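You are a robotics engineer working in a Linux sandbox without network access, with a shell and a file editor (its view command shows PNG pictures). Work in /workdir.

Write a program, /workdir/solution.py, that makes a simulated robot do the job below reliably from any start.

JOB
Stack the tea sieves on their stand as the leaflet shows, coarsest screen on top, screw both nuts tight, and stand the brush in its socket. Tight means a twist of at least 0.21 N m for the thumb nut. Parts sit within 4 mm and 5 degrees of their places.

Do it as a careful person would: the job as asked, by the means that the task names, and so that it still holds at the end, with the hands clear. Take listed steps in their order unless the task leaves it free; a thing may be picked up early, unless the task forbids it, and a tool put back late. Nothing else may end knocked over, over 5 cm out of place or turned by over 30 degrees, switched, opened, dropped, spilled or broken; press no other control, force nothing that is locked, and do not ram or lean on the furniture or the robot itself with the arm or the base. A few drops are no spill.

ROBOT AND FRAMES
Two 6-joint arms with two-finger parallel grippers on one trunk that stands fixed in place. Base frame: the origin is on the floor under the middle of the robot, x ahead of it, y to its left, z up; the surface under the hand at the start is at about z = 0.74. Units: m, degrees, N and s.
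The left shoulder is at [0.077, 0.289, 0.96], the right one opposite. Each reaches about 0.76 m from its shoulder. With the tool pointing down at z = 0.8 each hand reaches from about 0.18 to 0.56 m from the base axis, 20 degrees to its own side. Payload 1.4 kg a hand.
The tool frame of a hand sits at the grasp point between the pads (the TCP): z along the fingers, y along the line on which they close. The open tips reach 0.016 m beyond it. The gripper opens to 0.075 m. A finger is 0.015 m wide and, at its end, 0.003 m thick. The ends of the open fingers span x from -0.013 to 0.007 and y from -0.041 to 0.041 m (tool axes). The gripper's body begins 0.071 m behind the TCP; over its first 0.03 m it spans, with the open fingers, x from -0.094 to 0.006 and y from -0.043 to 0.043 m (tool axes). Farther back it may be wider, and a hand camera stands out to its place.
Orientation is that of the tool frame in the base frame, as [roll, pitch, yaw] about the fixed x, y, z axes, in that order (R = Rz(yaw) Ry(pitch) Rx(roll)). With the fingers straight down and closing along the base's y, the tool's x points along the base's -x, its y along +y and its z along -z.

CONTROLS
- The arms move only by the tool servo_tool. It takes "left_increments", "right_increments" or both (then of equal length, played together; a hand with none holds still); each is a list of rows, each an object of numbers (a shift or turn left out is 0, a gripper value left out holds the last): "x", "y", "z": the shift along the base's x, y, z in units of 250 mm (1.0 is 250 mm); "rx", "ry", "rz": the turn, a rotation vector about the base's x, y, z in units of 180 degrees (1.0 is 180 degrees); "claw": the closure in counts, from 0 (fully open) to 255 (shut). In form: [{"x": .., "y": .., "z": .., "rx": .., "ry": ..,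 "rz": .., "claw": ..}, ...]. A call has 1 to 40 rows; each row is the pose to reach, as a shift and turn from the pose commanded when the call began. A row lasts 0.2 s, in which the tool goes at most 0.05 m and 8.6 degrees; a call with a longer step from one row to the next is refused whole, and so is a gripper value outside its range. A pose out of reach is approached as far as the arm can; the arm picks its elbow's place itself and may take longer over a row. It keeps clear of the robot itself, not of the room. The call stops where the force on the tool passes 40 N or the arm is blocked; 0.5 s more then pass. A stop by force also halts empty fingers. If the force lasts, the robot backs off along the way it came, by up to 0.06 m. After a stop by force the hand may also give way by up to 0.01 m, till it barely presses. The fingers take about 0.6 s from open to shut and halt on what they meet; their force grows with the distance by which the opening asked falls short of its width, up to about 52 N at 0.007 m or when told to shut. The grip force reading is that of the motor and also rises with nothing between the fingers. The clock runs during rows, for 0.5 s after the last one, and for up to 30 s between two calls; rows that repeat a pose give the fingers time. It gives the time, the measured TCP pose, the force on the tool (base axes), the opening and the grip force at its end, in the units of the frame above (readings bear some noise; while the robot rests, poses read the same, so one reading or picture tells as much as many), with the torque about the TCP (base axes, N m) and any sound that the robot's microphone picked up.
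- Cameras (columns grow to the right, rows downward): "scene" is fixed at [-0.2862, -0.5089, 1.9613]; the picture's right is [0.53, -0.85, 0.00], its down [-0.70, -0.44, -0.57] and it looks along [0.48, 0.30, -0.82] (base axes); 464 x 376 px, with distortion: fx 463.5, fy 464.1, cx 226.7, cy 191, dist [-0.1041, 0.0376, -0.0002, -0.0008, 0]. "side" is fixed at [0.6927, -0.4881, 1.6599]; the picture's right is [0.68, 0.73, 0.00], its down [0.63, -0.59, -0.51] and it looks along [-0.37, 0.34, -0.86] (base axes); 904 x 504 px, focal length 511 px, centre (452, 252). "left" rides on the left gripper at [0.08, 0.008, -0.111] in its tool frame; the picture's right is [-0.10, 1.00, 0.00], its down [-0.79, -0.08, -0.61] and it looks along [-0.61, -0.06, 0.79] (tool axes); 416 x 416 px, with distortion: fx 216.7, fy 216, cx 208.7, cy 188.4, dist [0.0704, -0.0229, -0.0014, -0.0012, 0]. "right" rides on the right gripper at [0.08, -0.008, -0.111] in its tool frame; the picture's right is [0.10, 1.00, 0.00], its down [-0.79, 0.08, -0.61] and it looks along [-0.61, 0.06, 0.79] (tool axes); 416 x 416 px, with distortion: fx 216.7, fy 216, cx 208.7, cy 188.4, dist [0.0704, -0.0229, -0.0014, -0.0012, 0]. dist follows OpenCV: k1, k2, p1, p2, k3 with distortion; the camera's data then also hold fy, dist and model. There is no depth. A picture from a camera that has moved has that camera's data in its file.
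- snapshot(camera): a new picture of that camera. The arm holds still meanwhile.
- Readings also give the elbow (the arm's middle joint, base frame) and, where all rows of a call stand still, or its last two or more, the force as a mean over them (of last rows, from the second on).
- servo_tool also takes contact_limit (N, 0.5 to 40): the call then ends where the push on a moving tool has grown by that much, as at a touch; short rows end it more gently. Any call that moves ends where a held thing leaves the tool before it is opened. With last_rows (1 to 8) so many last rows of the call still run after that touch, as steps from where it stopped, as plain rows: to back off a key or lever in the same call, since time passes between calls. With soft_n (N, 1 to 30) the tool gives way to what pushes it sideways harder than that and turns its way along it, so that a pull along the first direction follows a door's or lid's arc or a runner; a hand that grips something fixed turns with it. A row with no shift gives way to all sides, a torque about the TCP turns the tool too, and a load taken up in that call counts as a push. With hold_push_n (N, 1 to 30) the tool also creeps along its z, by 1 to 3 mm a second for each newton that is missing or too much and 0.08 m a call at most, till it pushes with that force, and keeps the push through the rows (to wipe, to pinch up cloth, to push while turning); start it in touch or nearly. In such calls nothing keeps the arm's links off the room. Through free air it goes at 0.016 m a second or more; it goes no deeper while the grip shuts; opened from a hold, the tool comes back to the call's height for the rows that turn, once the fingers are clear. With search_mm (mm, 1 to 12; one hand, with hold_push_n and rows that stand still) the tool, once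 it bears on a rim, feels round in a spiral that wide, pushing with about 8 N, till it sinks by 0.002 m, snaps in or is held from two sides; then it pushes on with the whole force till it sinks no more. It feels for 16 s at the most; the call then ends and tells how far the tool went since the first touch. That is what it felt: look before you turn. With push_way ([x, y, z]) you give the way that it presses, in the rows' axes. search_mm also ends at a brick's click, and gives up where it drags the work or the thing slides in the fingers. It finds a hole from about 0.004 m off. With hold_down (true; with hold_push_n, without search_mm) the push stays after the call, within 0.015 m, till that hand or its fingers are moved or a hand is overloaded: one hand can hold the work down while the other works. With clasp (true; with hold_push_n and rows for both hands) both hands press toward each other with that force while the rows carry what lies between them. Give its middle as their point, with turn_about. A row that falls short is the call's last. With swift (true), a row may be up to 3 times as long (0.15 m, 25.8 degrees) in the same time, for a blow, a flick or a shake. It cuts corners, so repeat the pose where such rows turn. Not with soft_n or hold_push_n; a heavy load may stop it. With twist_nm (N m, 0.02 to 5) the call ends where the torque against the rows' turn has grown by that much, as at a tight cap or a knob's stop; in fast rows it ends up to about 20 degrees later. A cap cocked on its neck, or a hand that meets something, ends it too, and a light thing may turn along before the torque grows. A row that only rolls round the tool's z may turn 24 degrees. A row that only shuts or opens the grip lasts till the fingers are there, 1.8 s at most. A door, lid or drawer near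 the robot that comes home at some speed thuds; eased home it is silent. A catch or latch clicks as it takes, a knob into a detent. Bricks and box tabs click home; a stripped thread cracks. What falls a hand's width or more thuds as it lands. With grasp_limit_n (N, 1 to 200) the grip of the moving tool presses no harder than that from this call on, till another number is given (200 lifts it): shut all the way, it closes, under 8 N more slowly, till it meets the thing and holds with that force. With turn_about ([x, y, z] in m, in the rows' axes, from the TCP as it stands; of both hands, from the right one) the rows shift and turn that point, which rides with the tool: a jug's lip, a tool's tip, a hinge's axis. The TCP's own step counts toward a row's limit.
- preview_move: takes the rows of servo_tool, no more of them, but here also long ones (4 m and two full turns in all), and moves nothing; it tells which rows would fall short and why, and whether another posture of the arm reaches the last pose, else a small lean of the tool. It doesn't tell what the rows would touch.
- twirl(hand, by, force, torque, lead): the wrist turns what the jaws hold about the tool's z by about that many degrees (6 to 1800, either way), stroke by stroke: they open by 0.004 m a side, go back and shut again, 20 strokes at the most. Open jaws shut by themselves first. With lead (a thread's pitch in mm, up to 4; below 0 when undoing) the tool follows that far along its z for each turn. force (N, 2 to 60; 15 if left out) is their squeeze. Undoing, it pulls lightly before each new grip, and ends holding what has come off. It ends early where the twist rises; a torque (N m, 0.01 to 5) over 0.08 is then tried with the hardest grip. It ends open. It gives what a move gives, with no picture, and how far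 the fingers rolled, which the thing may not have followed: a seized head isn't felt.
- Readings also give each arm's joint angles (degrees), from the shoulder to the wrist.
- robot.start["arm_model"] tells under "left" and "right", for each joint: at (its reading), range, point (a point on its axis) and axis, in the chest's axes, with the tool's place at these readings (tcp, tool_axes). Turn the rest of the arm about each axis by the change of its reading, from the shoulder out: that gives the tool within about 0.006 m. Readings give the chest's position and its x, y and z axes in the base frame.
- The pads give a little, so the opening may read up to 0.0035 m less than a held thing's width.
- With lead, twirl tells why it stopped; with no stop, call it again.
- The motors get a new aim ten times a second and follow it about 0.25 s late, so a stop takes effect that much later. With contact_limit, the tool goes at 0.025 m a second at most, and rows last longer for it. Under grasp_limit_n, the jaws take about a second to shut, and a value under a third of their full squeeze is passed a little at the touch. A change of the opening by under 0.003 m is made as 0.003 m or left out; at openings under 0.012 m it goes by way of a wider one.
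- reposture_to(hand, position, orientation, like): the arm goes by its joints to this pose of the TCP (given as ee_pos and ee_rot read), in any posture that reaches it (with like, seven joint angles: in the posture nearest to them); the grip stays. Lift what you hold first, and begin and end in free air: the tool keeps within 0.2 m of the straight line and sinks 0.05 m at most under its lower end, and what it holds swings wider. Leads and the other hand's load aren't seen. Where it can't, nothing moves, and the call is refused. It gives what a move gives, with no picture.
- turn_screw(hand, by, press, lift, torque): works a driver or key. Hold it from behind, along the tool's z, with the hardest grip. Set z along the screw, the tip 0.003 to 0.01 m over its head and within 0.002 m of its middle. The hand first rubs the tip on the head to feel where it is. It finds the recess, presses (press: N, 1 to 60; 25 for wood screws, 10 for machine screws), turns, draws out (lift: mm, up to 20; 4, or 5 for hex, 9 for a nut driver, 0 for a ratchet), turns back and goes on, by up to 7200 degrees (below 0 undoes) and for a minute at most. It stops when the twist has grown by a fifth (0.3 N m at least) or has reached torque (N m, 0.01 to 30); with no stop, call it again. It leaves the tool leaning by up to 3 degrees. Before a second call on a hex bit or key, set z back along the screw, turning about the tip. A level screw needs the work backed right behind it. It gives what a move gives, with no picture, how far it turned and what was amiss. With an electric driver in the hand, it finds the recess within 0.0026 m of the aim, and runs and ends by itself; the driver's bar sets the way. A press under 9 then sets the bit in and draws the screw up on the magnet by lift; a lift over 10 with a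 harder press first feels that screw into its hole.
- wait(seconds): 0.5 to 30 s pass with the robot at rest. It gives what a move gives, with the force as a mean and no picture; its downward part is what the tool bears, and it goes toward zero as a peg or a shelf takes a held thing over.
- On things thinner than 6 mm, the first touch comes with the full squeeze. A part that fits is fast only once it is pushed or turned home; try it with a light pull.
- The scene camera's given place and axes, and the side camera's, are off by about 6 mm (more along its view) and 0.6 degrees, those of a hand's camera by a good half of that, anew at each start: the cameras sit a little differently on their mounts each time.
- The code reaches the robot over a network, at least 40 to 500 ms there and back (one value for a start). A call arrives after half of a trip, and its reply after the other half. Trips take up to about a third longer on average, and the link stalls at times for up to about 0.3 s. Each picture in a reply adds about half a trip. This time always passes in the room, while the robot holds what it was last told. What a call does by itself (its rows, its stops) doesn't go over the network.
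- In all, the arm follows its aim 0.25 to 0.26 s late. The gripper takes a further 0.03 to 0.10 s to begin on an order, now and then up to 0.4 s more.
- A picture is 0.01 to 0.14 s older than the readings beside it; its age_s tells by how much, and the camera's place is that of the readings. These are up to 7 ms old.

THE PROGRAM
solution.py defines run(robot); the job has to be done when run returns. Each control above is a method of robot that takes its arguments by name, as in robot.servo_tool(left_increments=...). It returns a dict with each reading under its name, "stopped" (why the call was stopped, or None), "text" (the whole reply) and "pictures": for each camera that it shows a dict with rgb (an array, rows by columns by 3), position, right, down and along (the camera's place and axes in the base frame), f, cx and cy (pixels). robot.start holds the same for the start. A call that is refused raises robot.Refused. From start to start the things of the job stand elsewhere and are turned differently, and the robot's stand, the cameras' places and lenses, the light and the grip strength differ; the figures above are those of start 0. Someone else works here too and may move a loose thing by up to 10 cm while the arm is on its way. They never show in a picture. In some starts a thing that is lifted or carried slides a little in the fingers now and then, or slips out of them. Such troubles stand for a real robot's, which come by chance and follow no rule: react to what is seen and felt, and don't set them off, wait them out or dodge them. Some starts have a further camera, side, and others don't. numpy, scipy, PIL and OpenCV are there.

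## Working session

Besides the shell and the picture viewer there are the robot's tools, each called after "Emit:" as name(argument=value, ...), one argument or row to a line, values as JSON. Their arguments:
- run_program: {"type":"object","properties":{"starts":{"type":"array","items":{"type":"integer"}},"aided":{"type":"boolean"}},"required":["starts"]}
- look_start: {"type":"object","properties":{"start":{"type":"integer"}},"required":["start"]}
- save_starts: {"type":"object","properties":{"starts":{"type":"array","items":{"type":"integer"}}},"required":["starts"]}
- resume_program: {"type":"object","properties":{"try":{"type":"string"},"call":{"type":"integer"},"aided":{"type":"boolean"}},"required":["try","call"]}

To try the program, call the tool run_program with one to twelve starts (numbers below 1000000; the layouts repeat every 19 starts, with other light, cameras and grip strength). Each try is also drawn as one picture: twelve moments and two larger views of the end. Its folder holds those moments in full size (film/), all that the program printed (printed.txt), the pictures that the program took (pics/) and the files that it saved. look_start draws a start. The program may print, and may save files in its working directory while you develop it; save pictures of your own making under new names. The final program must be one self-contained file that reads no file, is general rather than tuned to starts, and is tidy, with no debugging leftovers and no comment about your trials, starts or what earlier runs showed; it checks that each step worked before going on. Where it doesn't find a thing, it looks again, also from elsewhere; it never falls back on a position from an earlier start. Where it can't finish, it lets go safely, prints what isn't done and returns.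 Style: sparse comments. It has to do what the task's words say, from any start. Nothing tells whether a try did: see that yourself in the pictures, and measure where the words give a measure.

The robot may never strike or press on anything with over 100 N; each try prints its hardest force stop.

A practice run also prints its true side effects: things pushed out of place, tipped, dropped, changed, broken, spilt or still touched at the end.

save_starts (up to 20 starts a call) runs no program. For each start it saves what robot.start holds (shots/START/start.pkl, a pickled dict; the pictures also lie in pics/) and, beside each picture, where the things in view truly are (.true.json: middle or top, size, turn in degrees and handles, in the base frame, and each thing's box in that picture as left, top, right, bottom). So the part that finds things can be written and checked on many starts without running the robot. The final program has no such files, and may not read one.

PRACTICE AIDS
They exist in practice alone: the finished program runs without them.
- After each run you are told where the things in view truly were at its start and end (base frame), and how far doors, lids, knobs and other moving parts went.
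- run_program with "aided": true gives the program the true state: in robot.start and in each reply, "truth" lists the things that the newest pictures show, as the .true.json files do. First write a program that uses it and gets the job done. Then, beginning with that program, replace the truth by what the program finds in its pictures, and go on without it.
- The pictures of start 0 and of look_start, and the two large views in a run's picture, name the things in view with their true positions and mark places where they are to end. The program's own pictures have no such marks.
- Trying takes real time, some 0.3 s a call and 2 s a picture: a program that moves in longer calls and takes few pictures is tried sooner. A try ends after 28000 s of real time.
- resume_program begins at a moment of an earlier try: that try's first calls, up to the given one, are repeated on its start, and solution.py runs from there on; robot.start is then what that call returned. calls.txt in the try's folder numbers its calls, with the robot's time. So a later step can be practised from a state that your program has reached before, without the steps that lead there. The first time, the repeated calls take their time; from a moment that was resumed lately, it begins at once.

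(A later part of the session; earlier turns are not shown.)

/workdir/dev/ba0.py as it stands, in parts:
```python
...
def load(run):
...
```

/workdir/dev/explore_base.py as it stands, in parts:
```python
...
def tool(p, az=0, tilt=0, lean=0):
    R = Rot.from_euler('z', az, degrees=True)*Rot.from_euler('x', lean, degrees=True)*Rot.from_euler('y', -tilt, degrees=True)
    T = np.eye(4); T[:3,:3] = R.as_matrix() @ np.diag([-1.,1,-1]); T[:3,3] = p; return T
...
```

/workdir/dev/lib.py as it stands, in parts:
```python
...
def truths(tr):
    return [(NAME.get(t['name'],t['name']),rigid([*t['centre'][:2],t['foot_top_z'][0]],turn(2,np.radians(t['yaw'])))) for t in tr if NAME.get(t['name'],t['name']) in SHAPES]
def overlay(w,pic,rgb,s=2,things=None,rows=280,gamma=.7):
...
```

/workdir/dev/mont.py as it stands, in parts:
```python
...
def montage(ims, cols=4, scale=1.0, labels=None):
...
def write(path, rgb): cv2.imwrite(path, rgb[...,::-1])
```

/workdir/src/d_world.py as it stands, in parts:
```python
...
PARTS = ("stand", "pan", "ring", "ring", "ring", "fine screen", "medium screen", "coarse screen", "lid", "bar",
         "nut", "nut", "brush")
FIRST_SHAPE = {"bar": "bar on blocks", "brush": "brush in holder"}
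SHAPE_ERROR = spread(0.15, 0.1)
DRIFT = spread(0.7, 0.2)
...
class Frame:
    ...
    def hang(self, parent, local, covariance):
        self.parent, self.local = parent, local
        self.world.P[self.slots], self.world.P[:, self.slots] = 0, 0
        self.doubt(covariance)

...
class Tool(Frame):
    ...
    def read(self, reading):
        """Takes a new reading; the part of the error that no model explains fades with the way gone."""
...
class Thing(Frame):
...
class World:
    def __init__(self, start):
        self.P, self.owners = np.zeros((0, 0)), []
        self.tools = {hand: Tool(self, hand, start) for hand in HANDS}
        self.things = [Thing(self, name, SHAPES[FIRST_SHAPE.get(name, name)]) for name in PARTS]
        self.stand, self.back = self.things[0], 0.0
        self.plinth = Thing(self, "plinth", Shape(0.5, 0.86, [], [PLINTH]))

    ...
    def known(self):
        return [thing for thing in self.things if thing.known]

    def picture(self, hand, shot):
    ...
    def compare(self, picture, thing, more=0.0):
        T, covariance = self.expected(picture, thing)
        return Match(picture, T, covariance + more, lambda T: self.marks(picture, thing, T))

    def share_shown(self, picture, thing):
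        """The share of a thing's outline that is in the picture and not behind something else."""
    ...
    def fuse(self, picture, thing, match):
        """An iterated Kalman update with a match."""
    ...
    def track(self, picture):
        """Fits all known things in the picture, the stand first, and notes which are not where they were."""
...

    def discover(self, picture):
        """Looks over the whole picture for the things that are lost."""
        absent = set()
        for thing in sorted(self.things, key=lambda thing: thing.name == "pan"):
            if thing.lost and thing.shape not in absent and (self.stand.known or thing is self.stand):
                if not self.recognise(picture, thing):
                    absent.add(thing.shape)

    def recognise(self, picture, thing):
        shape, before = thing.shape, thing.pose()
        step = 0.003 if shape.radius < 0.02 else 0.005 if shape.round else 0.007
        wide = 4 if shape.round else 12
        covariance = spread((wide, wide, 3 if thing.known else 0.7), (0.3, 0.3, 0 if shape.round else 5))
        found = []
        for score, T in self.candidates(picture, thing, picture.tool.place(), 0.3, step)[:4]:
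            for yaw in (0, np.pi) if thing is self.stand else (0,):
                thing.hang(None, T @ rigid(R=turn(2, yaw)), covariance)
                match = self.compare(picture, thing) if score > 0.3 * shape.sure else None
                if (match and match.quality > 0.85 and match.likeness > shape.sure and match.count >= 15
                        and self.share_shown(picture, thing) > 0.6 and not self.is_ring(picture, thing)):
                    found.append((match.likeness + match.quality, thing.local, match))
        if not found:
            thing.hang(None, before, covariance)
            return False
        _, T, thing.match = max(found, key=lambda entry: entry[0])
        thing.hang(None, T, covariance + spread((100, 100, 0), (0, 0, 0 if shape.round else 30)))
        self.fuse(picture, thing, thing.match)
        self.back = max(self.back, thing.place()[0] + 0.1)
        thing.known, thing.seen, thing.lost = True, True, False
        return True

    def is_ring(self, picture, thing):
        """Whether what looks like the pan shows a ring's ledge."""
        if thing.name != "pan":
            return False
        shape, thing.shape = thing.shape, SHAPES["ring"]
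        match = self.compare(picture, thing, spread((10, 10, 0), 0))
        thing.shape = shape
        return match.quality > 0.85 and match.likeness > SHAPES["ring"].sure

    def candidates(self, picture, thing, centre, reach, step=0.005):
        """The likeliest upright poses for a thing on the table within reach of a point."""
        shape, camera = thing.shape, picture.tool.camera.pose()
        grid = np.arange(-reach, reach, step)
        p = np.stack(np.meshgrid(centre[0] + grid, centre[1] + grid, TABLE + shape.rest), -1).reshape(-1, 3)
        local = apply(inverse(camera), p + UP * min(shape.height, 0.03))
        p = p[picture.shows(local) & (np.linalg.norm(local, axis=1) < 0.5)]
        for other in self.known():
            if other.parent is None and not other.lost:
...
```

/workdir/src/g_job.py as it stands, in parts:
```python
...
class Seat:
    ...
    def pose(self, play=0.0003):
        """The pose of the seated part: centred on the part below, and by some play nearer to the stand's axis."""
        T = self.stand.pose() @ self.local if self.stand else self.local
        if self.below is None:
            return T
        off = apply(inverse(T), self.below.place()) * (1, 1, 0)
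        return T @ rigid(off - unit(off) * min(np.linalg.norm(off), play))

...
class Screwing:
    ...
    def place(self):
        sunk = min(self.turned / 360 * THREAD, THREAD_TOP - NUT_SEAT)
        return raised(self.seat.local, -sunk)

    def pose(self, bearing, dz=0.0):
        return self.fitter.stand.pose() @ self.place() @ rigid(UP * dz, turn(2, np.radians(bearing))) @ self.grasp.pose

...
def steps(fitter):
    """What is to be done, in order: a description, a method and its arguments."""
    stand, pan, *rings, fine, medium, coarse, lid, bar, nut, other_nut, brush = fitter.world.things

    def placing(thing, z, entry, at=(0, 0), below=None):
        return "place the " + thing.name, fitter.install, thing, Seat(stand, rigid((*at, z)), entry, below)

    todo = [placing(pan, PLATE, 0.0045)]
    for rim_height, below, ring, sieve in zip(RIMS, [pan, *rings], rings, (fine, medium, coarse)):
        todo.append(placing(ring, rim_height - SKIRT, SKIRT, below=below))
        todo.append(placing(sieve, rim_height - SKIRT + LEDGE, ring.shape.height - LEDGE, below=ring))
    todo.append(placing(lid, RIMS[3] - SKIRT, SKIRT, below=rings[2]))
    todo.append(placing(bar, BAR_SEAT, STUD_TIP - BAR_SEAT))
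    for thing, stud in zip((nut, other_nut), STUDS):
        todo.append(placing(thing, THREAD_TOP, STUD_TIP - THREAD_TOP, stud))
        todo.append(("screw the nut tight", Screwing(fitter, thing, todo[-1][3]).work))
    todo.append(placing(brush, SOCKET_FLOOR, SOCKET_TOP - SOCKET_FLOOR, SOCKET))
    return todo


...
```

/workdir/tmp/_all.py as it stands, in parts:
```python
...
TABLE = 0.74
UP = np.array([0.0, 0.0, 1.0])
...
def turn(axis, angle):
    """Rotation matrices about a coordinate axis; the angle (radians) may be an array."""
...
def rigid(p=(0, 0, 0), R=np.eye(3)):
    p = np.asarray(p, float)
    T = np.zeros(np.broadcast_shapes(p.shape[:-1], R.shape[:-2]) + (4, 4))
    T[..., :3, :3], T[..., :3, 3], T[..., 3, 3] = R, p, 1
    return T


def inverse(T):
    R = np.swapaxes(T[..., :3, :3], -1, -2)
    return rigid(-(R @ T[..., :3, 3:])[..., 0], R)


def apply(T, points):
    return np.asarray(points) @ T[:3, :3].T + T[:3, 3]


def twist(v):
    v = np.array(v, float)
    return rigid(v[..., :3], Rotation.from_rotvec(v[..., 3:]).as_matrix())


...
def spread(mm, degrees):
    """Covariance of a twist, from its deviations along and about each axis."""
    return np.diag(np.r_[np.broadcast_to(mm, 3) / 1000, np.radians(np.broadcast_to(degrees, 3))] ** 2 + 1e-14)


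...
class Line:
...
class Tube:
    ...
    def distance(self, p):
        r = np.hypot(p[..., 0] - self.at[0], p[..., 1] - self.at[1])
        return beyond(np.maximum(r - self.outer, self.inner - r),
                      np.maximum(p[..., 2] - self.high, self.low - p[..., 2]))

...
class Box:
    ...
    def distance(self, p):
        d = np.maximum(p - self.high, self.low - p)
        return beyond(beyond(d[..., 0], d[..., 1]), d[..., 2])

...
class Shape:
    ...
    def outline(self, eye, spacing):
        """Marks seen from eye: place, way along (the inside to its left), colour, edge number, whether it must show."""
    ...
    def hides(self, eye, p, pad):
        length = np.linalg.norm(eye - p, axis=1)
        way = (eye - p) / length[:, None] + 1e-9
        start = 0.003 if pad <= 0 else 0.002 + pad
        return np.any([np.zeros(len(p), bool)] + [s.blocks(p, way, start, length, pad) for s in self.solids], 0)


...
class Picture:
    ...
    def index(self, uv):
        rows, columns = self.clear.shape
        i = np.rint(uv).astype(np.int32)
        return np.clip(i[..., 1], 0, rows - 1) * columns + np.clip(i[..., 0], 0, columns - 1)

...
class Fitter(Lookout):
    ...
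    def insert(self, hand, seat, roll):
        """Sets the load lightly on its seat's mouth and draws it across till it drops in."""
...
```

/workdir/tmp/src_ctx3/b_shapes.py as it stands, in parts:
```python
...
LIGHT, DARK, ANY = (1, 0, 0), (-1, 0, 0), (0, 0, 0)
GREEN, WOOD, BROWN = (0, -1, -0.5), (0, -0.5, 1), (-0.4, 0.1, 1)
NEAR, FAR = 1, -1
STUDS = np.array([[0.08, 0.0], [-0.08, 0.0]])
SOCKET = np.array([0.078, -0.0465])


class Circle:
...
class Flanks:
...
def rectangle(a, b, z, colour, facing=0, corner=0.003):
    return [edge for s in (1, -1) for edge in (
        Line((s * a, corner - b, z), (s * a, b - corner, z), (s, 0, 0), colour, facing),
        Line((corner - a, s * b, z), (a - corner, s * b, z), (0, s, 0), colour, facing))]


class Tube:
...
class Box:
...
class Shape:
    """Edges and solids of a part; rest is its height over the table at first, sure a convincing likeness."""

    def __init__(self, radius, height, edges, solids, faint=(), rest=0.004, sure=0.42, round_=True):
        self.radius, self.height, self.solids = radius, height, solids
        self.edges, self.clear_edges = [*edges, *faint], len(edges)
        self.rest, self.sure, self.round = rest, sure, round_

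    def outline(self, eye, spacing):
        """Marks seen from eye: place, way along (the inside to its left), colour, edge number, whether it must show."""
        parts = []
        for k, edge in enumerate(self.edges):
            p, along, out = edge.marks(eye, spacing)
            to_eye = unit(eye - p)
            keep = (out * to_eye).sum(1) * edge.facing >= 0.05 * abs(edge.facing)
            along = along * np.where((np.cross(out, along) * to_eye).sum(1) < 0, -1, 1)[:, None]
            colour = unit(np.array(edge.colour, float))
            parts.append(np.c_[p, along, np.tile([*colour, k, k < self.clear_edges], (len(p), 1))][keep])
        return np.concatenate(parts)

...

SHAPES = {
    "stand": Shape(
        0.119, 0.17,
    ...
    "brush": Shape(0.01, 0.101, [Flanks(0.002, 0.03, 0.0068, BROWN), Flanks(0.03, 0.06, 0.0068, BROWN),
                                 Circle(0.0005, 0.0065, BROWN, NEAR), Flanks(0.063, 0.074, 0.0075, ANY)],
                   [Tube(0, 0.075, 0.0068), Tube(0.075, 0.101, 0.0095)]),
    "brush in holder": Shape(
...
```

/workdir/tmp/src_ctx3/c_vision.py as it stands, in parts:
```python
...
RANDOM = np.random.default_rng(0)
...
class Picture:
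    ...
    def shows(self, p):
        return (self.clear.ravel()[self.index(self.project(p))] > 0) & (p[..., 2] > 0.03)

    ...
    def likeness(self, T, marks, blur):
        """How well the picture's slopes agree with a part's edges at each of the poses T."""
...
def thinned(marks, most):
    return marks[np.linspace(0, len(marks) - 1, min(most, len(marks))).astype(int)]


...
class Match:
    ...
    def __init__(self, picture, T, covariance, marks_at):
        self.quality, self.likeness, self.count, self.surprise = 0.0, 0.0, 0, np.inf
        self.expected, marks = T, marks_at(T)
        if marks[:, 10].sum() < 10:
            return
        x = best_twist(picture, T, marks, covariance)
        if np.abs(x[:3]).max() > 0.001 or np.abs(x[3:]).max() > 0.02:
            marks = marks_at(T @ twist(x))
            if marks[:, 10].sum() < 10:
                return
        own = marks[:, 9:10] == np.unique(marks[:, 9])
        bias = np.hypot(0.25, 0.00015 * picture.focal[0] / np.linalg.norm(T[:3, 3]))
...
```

View /workdir/tmp/a.png

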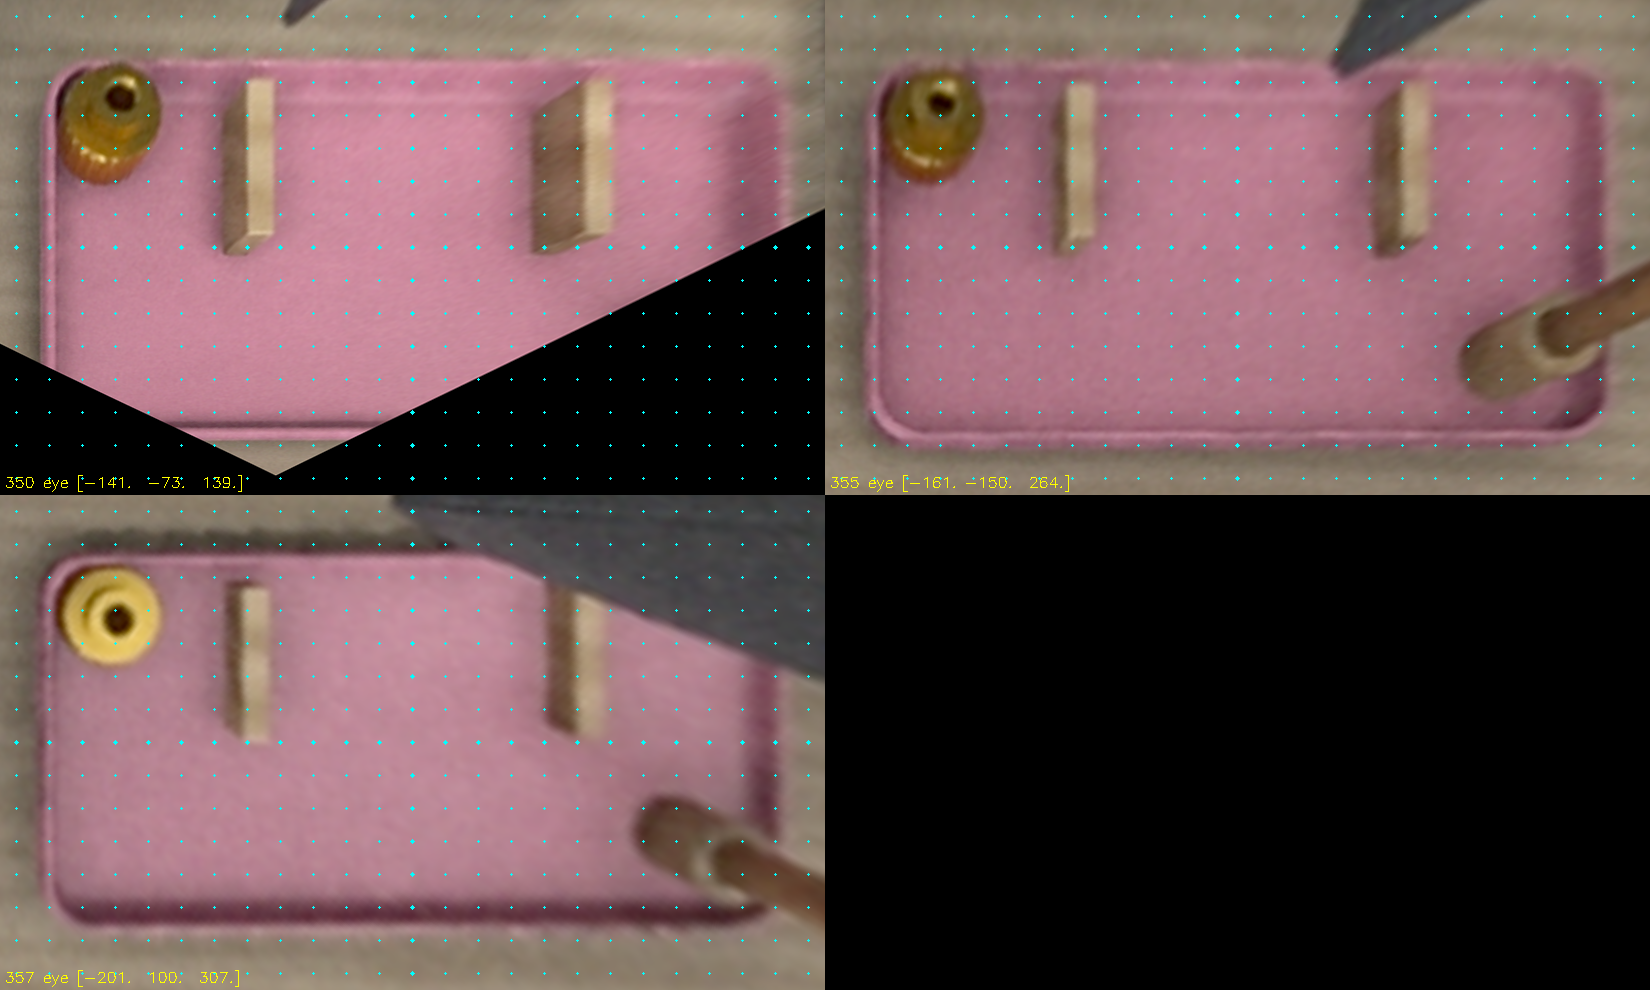

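```bash
cd /workdir
cp -r src tmp/src_ctx4; python - <<'E'
import cv2,glob,sys,numpy as np
sys.path.insert(0,'dev'); from mont import *
ims=[cv2.imread(f'shots/{s}/pics/000_scene.png')[...,::-1] for s in range(19)]
write('tmp/a.png',montage(ims,5,.72,list(range(19))))
E
```

```text
(no output)
```

View /workdir/tmp/a.png

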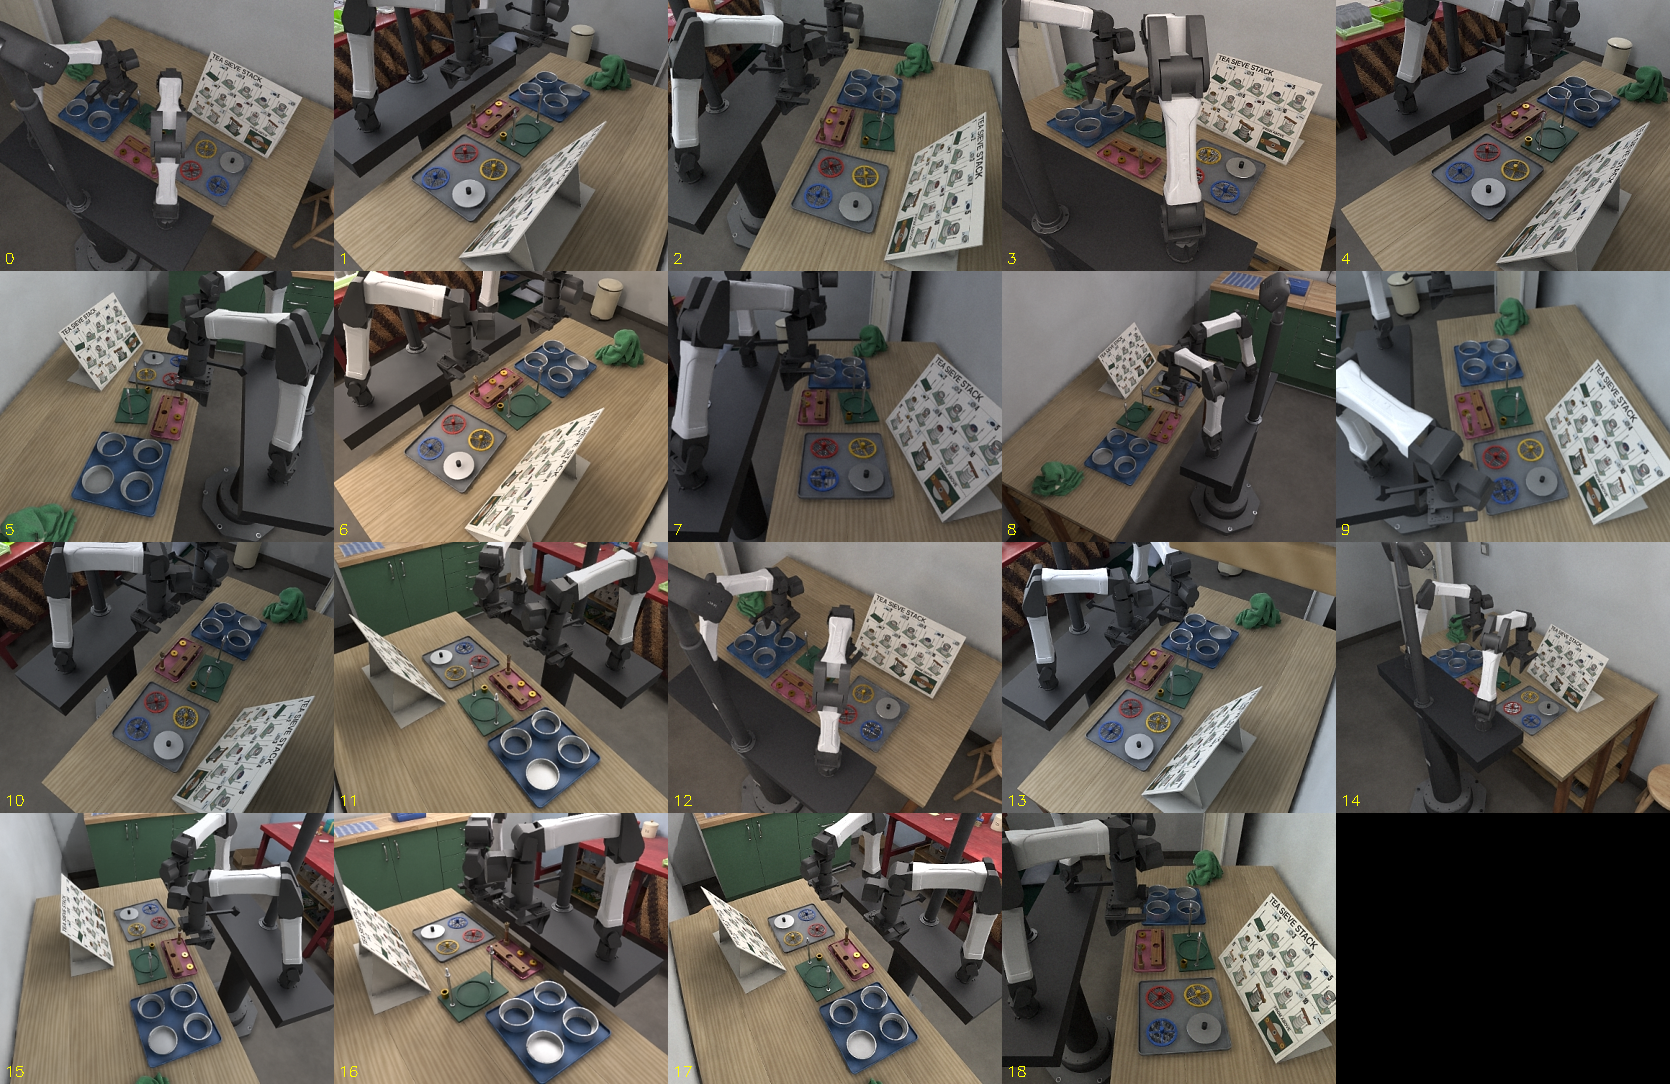

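```bash
cd /workdir; export OMP_NUM_THREADS=1; python - <<'E'
p='src/b_shapes.py'; s=open(p).read()
s=s.replace('''SOCKET = np.array([0.078, -0.0465])
''','''SOCKET, HOLDER = np.array([0.078, -0.0465]), np.array([0.085, -0.031])
TRAY_FLOOR = 0.004
''')
s=s.replace('''            keep = (out * to_eye).sum(1) * edge.facing >= 0.05 * abs(edge.facing)
''','''            keep = ((out * to_eye).sum(1) - 0.05) * edge.facing >= 0
''')
s=s.replace('''SHAPES = {
''','''def tray(a, b, colour, edges=(), solids=()):
    rims = [Box(*np.sort([(s * x, s * y, 0), (s * a, s * b, 0.013)], 0))
            for s in (1, -1) for x, y in ((a - 0.004, -b), (-a, b - 0.004))]
    return Shape(np.hypot(a, b), 0.024,
                 rectangle(a, b, 0.012, colour, FAR, 0.014) + rectangle(a, b, 0.007, colour, NEAR, 0.014) + [*edges],
                 [Box((-a, -b, 0), (a, b, TRAY_FLOOR)), *rims, *solids], rest=0.0, sure=0.3, round_=False)


SHAPES = {
    "ring tray": tray(0.1375, 0.1375, (-0.3, 0, -1)),
    "screen tray": tray(0.1325, 0.1325, (-0.3, 0, -1)),
    "clamp tray": tray(
        0.1125, 0.0575, (0, 1, -0.6),
        [Flanks(0.006, 0.023, 0.012, WOOD, HOLDER), Circle(0.024, 0.012, WOOD, FAR, HOLDER),
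         Circle(0.004, 0.012, WOOD, NEAR, HOLDER)],
        [Tube(0, 0.024, 0.012, 0.0075, HOLDER)] + [Box((x - 0.004, 0.002, 0), (x + 0.004, 0.048, 0.016)) for x in (-0.05, 0.05)]),
''')
i=s.index('    "brush in holder"'); j=s.index('}\n\nPLINTH')
s=s[:i]+s[j:]
s=s.replace("rest=0.004, sure=0.42","rest=TRAY_FLOOR, sure=0.42")
s=s.replace('''Flanks(0.063, 0.074, 0.0075, ANY)],
                   [Tube(0, 0.075, 0.0068), Tube(0.075, 0.101, 0.0095)]),''','''Flanks(0.063, 0.074, 0.0075, ANY)],
                   [Tube(0, 0.075, 0.0068), Tube(0.075, 0.101, 0.0095)], sure=0.3),''')
open(p,'w').write(s)

p='src/d_world.py'; s=open(p).read()
s=s.replace('''         "nut", "nut", "brush")
FIRST_SHAPE = {"bar": "bar on blocks", "brush": "brush in holder"}''','''         "nut", "nut", "brush")
TRAYS = ("ring tray", "screen tray", "clamp tray")
FIRST_SHAPE = {"bar": "bar on blocks"}''')
s=s.replace('''        self.things = [Thing(self, name, SHAPES[FIRST_SHAPE.get(name, name)]) for name in PARTS]
        self.stand, self.back = self.things[0], 0.0
''','''        self.things = [Thing(self, name, SHAPES[FIRST_SHAPE.get(name, name)]) for name in PARTS + TRAYS]
        self.parts, self.trays = self.things[:len(PARTS)], self.things[len(PARTS):]
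        self.stand, self.back = self.things[0], 0.0
''')
open(p,'w').write(s)
E
cat dev/t2.py; cat dev/t1.py | head -30
```

```text
exec(open('/workdir/dev/lib.py').read())
rows=[]
for s in sys.argv[1:]:
    L=pickle.load(open(f'runs/004_start{s}/log.pkl','rb')); w=World(L[0][2]); tr=truths(L[0][2]['truth'])
    snaps=[(e[1]['camera'],e[2]['pictures'][e[1]['camera']]) for e in L if e[0]=='snapshot']
    w.stand.hang(None,tr[0][1],spread(.3,.1)); w.stand.known=True
    for k in (4,5,12,13,6,7): h,shot=snaps[k]; pic=w.picture(h,shot); w.track(pic)
    for k in (0,1,4,5,12,13):
        h,shot=snaps[k]; pic=w.picture(h,shot); w.track(pic)
        for name in dict.fromkeys(PARTS[1:]):
            t=[t for t in w.things if t.name==name][0]; t0=time.time()
            c=w.candidates(pic,t,pic.tool.place(),.3,.005 if t.shape.radius>.02 else .003); dt=time.time()-t0
            for sc,T in c[:4]:
                t.hang(None,T,spread((4,4,.7),(.3,.3,0 if t.shape.round else 4))); m=w.compare(pic,t)
                if m.count==0: continue
                p=(T@twist(m.twist))[:3,3]; d=[(np.linalg.norm(p[:2]-U[:2,3]),n) for n,U in tr]; d,n=min(d)
                rows.append((name,n==name and d<.012,n if d<.012 else '-',sc,m.quality,m.likeness,m.count,m.surprise,d,s,k,dt))
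pickle.dump(rows,open('tmp/t2.pkl','wb'))
exec(open('/workdir/dev/lib.py').read())
for s in sys.argv[1:]:
    L=pickle.load(open(f'runs/004_start{s}/log.pkl','rb')); w=World(L[0][2]); tr=truths(L[0][2]['truth'])
    snaps=[(e[1]['camera'],e[2]['pictures'][e[1]['camera']]) for e in L if e[0]=='snapshot']
    ims=[]
    for k in (4,5):
        h,shot=snaps[k]; t0=time.time(); pic=w.picture(h,shot)
        if k==4:
            c=w.candidates(pic,w.stand,(.5,0),.3,.007)
            print(s,'true',tr[0][1][:2,3],np.degrees(yaw_of(tr[0][1])),[(round(a,2),T[:2,3].round(3),int(np.degrees(yaw_of(T)))) for a,T in c[:3]],round(time.time()-t0,2))
            ms=[]
            for flip in (0,np.pi):
                w.stand.hang(None,c[0][1]@rigid(R=turn(2,flip)),spread((15,15,.3),(.1,.1,5)))
                T,H=w.relation(pic,w.stand)
                m=w.compare(pic,w.stand); ms.append((m.likeness,flip,m)); print('  ',flip,round(m.quality,2),round(m.likeness,2),m.count,round(m.surprise,1))
            _,flip,m=max(ms,key=lambda a:a[0]); w.stand.hang(None,c[0][1]@rigid(R=turn(2,flip)),spread((15,15,.3),(.1,.1,5))); w.stand.known=True; w.fuse(pic,w.stand,m)
        else:
            w.track(pic); m=w.stand.match;  print('   r',round(m.quality,2),round(m.likeness,2),m.count,round(m.surprise,1))
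        print('   ',(w.stand.place()-tr[0][1][:3,3])*1e3,round(np.degrees(wrap(yaw_of(w.stand.pose())-yaw_of(tr[0][1]))),1),round(time.time()-t0,2))
        ims.append(overlay(w,pic,shot['rgb'],1))
    globals().setdefault('IM',[]).extend(ims)
write('tmp/a.png',montage(IM,4))
```

```bash
cd /workdir; export OMP_NUM_THREADS=1; python - <<'E'
p='src/d_world.py'; s=open(p).read()
i=s.index('    def discover(self'); j=s.index('    def is_ring(')
s=s[:i]+'''    def discover(self, picture):
        """Looks over the whole picture for the things that are lost."""
        absent = set()
        for thing in sorted(self.things, key=lambda thing: (thing.name == "brush", thing in self.trays, thing.name == "pan")):
            if thing.lost and thing.shape not in absent and (self.stand.known or thing is self.stand):
                if not self.recognise(picture, thing):
                    absent.add(thing.shape)

    def recognise(self, picture, thing):
        shape, before = thing.shape, thing.pose()
        wide = 4 if shape.round else 12
        covariance = spread((wide, wide, 3 if thing.known else 0.7), (0.3, 0.3, 0 if shape.round else 5))
        if thing.name == "brush":
            poses = [tray.pose() @ rigid((*HOLDER, TRAY_FLOOR)) for tray in self.trays[2:] if tray.known]
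        else:
            poses = [T @ rigid(R=turn(2, yaw)) for T in self.candidates(picture, thing)
                     for yaw in ((0, np.pi) if thing.name in ("stand", "clamp tray") else (0,))]
        found = []
        for T in poses:
            thing.hang(None, T, covariance)
            match = self.compare(picture, thing)
            thing.hang(None, T @ twist(match.twist), covariance)
            if (match.quality > 0.85 and match.likeness > shape.sure and match.count >= 15
                    and self.share_shown(picture, thing) > 0.5 and self.vacant(thing, thing.place()[None])[0]
                    and not self.is_ring(picture, thing)):
                found.append((match.likeness + match.quality, T, match))
        if not found:
            thing.hang(None, before, covariance)
            return False
        _, T, thing.match = max(found, key=lambda entry: entry[0])
        thing.hang(None, T, covariance + spread((100, 100, 0), (0, 0, 0 if shape.round else 30)))
        self.fuse(picture, thing, thing.match)
        self.back = max(self.back, thing.place()[0] + 0.1)
        thing.known, thing.seen, thing.lost = True, True, False
        return True

    def vacant(self, thing, p):
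        """Whether points on the table are clear of the other parts, or of the other trays for a tray."""
        clear = np.ones(len(p), bool)
        for other in self.trays if thing in self.trays else self.parts:
            if other.parent is None and not other.lost:
                local = apply(inverse(other.pose()), p + UP * 0.005)
                clear &= (np.hypot(local[:, 0], local[:, 1]) > other.shape.radius if other.shape.round
                          else other.shape.solids[0].distance(local) > 0.005)
        return clear

'''+s[j:]
i=s.index('    def candidates(self')
s=s[:i]+'''    def candidates(self, picture, thing):
        """The likeliest upright poses for a thing on the table."""
        shape, camera, centre = thing.shape, picture.tool.camera.pose(), picture.tool.place()
        grid = np.arange(-0.3, 0.3, 0.003 if shape.radius < 0.02 else 0.005 if shape.round else 0.007)
        p = np.stack(np.meshgrid(centre[0] + grid, centre[1] + grid, TABLE + shape.rest), -1).reshape(-1, 3)
        local = apply(inverse(camera), p + UP * min(shape.height, 0.03))
        p = p[(picture.shows(local) | (thing in self.trays)) & (np.linalg.norm(local, axis=1) < 0.5) & self.vacant(thing, p)]
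        if len(p) == 0:
            return []
        away = p - camera[:3, 3]
        if shape.round:
            eye = np.array([-np.median(np.hypot(away[:, 0], away[:, 1])), 0, -away[0, 2]])
            marks = shape.outline(eye, 0.003)
            marks = marks[~shape.hides(eye, marks[:, :3], -0.0004)]
            yaw = np.arctan2(away[:, 1], away[:, 0])
        else:
            marks = Shape(0, 0, [Line(e.a, e.b, e.out, e.colour) for e in shape.edges[:4]], []).outline(UP, 0.005)
            p, yaw = np.repeat(p, 3, 0), RANDOM.uniform(0, np.pi, 3 * len(p))
        marks, x = thinned(marks[marks[:, 10] > 0], 48), np.c_[p, yaw]
        for blur, keep, jitter in ((2.5 if shape.round else 5, 150, 0.003), (2.5, 60, 0.002), (1.5, 40, 0.001), (1, 40, 0)):
            score = np.concatenate([picture.likeness(inverse(camera) @ rigid(part[:, :3], turn(2, part[:, 3])), marks, blur)
                                    for part in np.array_split(x, len(x) // 4000 + 1)])
            order, chosen = np.argsort(-score)[:3000], []
            while len(order) and len(chosen) < 6:
                near = np.linalg.norm(x[order, :2] - x[order[0], :2], axis=1) < min(shape.radius, 0.04)
                chosen.append(order[near][:keep // 6])
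                order = order[~near]
            best = [rigid(x[i[0], :3], turn(2, x[i[0], 3])) for i in chosen[:4] if score[i[0]] > 0.3 * shape.sure]
            x = np.repeat(x[np.concatenate(chosen)], 12, 0)
            x = x + RANDOM.standard_normal(x.shape) * jitter * (1, 1, 0, 0 if shape.round else 1.5 / shape.radius)
        return best
'''
open(p,'w').write(s)
p='src/c_vision.py'; s=open(p).read()
s=s.replace("        self.expected, marks = T, marks_at(T)\n","        self.expected, self.twist, marks = T, np.zeros(6), marks_at(T)\n")
open(p,'w').write(s)
p='src/g_job.py'; s=open(p).read()
s=s.replace("other_nut, brush = fitter.world.things","other_nut, brush = fitter.world.parts")
open(p,'w').write(s)
p='dev/lib.py'; s=open(p).read()
open(p,'w').write(s)
E
cat > dev/t10.py <<'E'
"""t10.py RUN...: survey on logged pictures with the present code."""
exec(open('/workdir/dev/lib.py').read())
IM=[];LB=[]
for run in sys.argv[1:]:
    L=pickle.load(open(f'runs/{run}/log.pkl','rb')); L,M=L if isinstance(L,tuple) else (L,{}); w=World(L[0][2]); t0=time.time()
    end=min(M) if M else 99
    tr=truths([t for t in L[0][2]['truth'] if 'yaw' in t]); out=[]
    for k,e in enumerate(L[:max(end,12)+1]):
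        if e[0]!='snapshot': continue
        h=e[1]['camera']; shot=e[2]['pictures'][h]; pic=w.picture(h,shot); w.track(pic); before=[t for t in w.things if not t.known]; w.discover(pic)
        out+=[f"{k}:{t.name}({t.match.quality:.2f},{t.match.likeness:.2f})" for t in before if t.known and (t in w.trays or t.name=='brush')]
        out+=[f"{k}:{t.name}!{t.match.quality:.2f}" for t in w.things if t.missed]
        if k in (4,8): IM.append(overlay(w,pic,shot['rgb'],1,rows=262)); LB.append(run[4:]+f' {k}')
    off=w.stand.place()-[T for n,T in tr if n=='stand'][0][:3,3]
    err=[(t.name,min([np.linalg.norm(t.place()-off-T[:3,3]) for n,T in tr if n==t.name]+[9])) for t in w.known()]
    print(run,round(time.time()-t0),'s unknown',[t.name for t in w.things if not t.known],'off',[(n,round(d*1e3)) for n,d in err if d>.009],*out,flush=True)
write('tmp/a.png',montage(IM,4,1,LB))
E
python dev/t10.py 018_start{19,21,22,24,28,30,35,36}
```

```text
018_start19 12 s unknown ['brush'] off [] 6:ring tray(1.00,0.59) 6:clamp tray(0.97,0.43) 8:screen tray(1.00,0.42)
018_start21 14 s unknown ['pan', 'brush'] off [] 2:clamp tray(0.97,0.44) 4:screen tray(0.97,0.43) 10:ring tray(0.99,0.61)
018_start22 11 s unknown ['brush'] off [] 2:clamp tray(0.97,0.52) 4:screen tray(0.99,0.43) 10:ring tray(0.98,0.60)
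018_start24 11 s unknown ['brush', 'screen tray'] off [('ring tray', 568)] 2:clamp tray(0.97,0.38) 4:ring tray(1.00,0.49)
018_start28 11 s unknown ['brush'] off [] 2:clamp tray(0.96,0.41) 6:ring tray(1.00,0.59) 8:screen tray(1.00,0.42)
018_start30 11 s unknown ['brush'] off [] 2:clamp tray(0.96,0.43) 4:screen tray(1.00,0.44) 10:ring tray(0.99,0.61)
018_start35 16 s unknown ['brush'] off [] 6:clamp tray(0.97,0.42) 8:screen tray(0.95,0.45) 18:ring tray(0.99,0.51)
018_start36 12 s unknown ['brush'] off [] 2:clamp tray(0.94,0.43) 6:ring tray(1.00,0.61) 12:screen tray(1.00,0.47)
```

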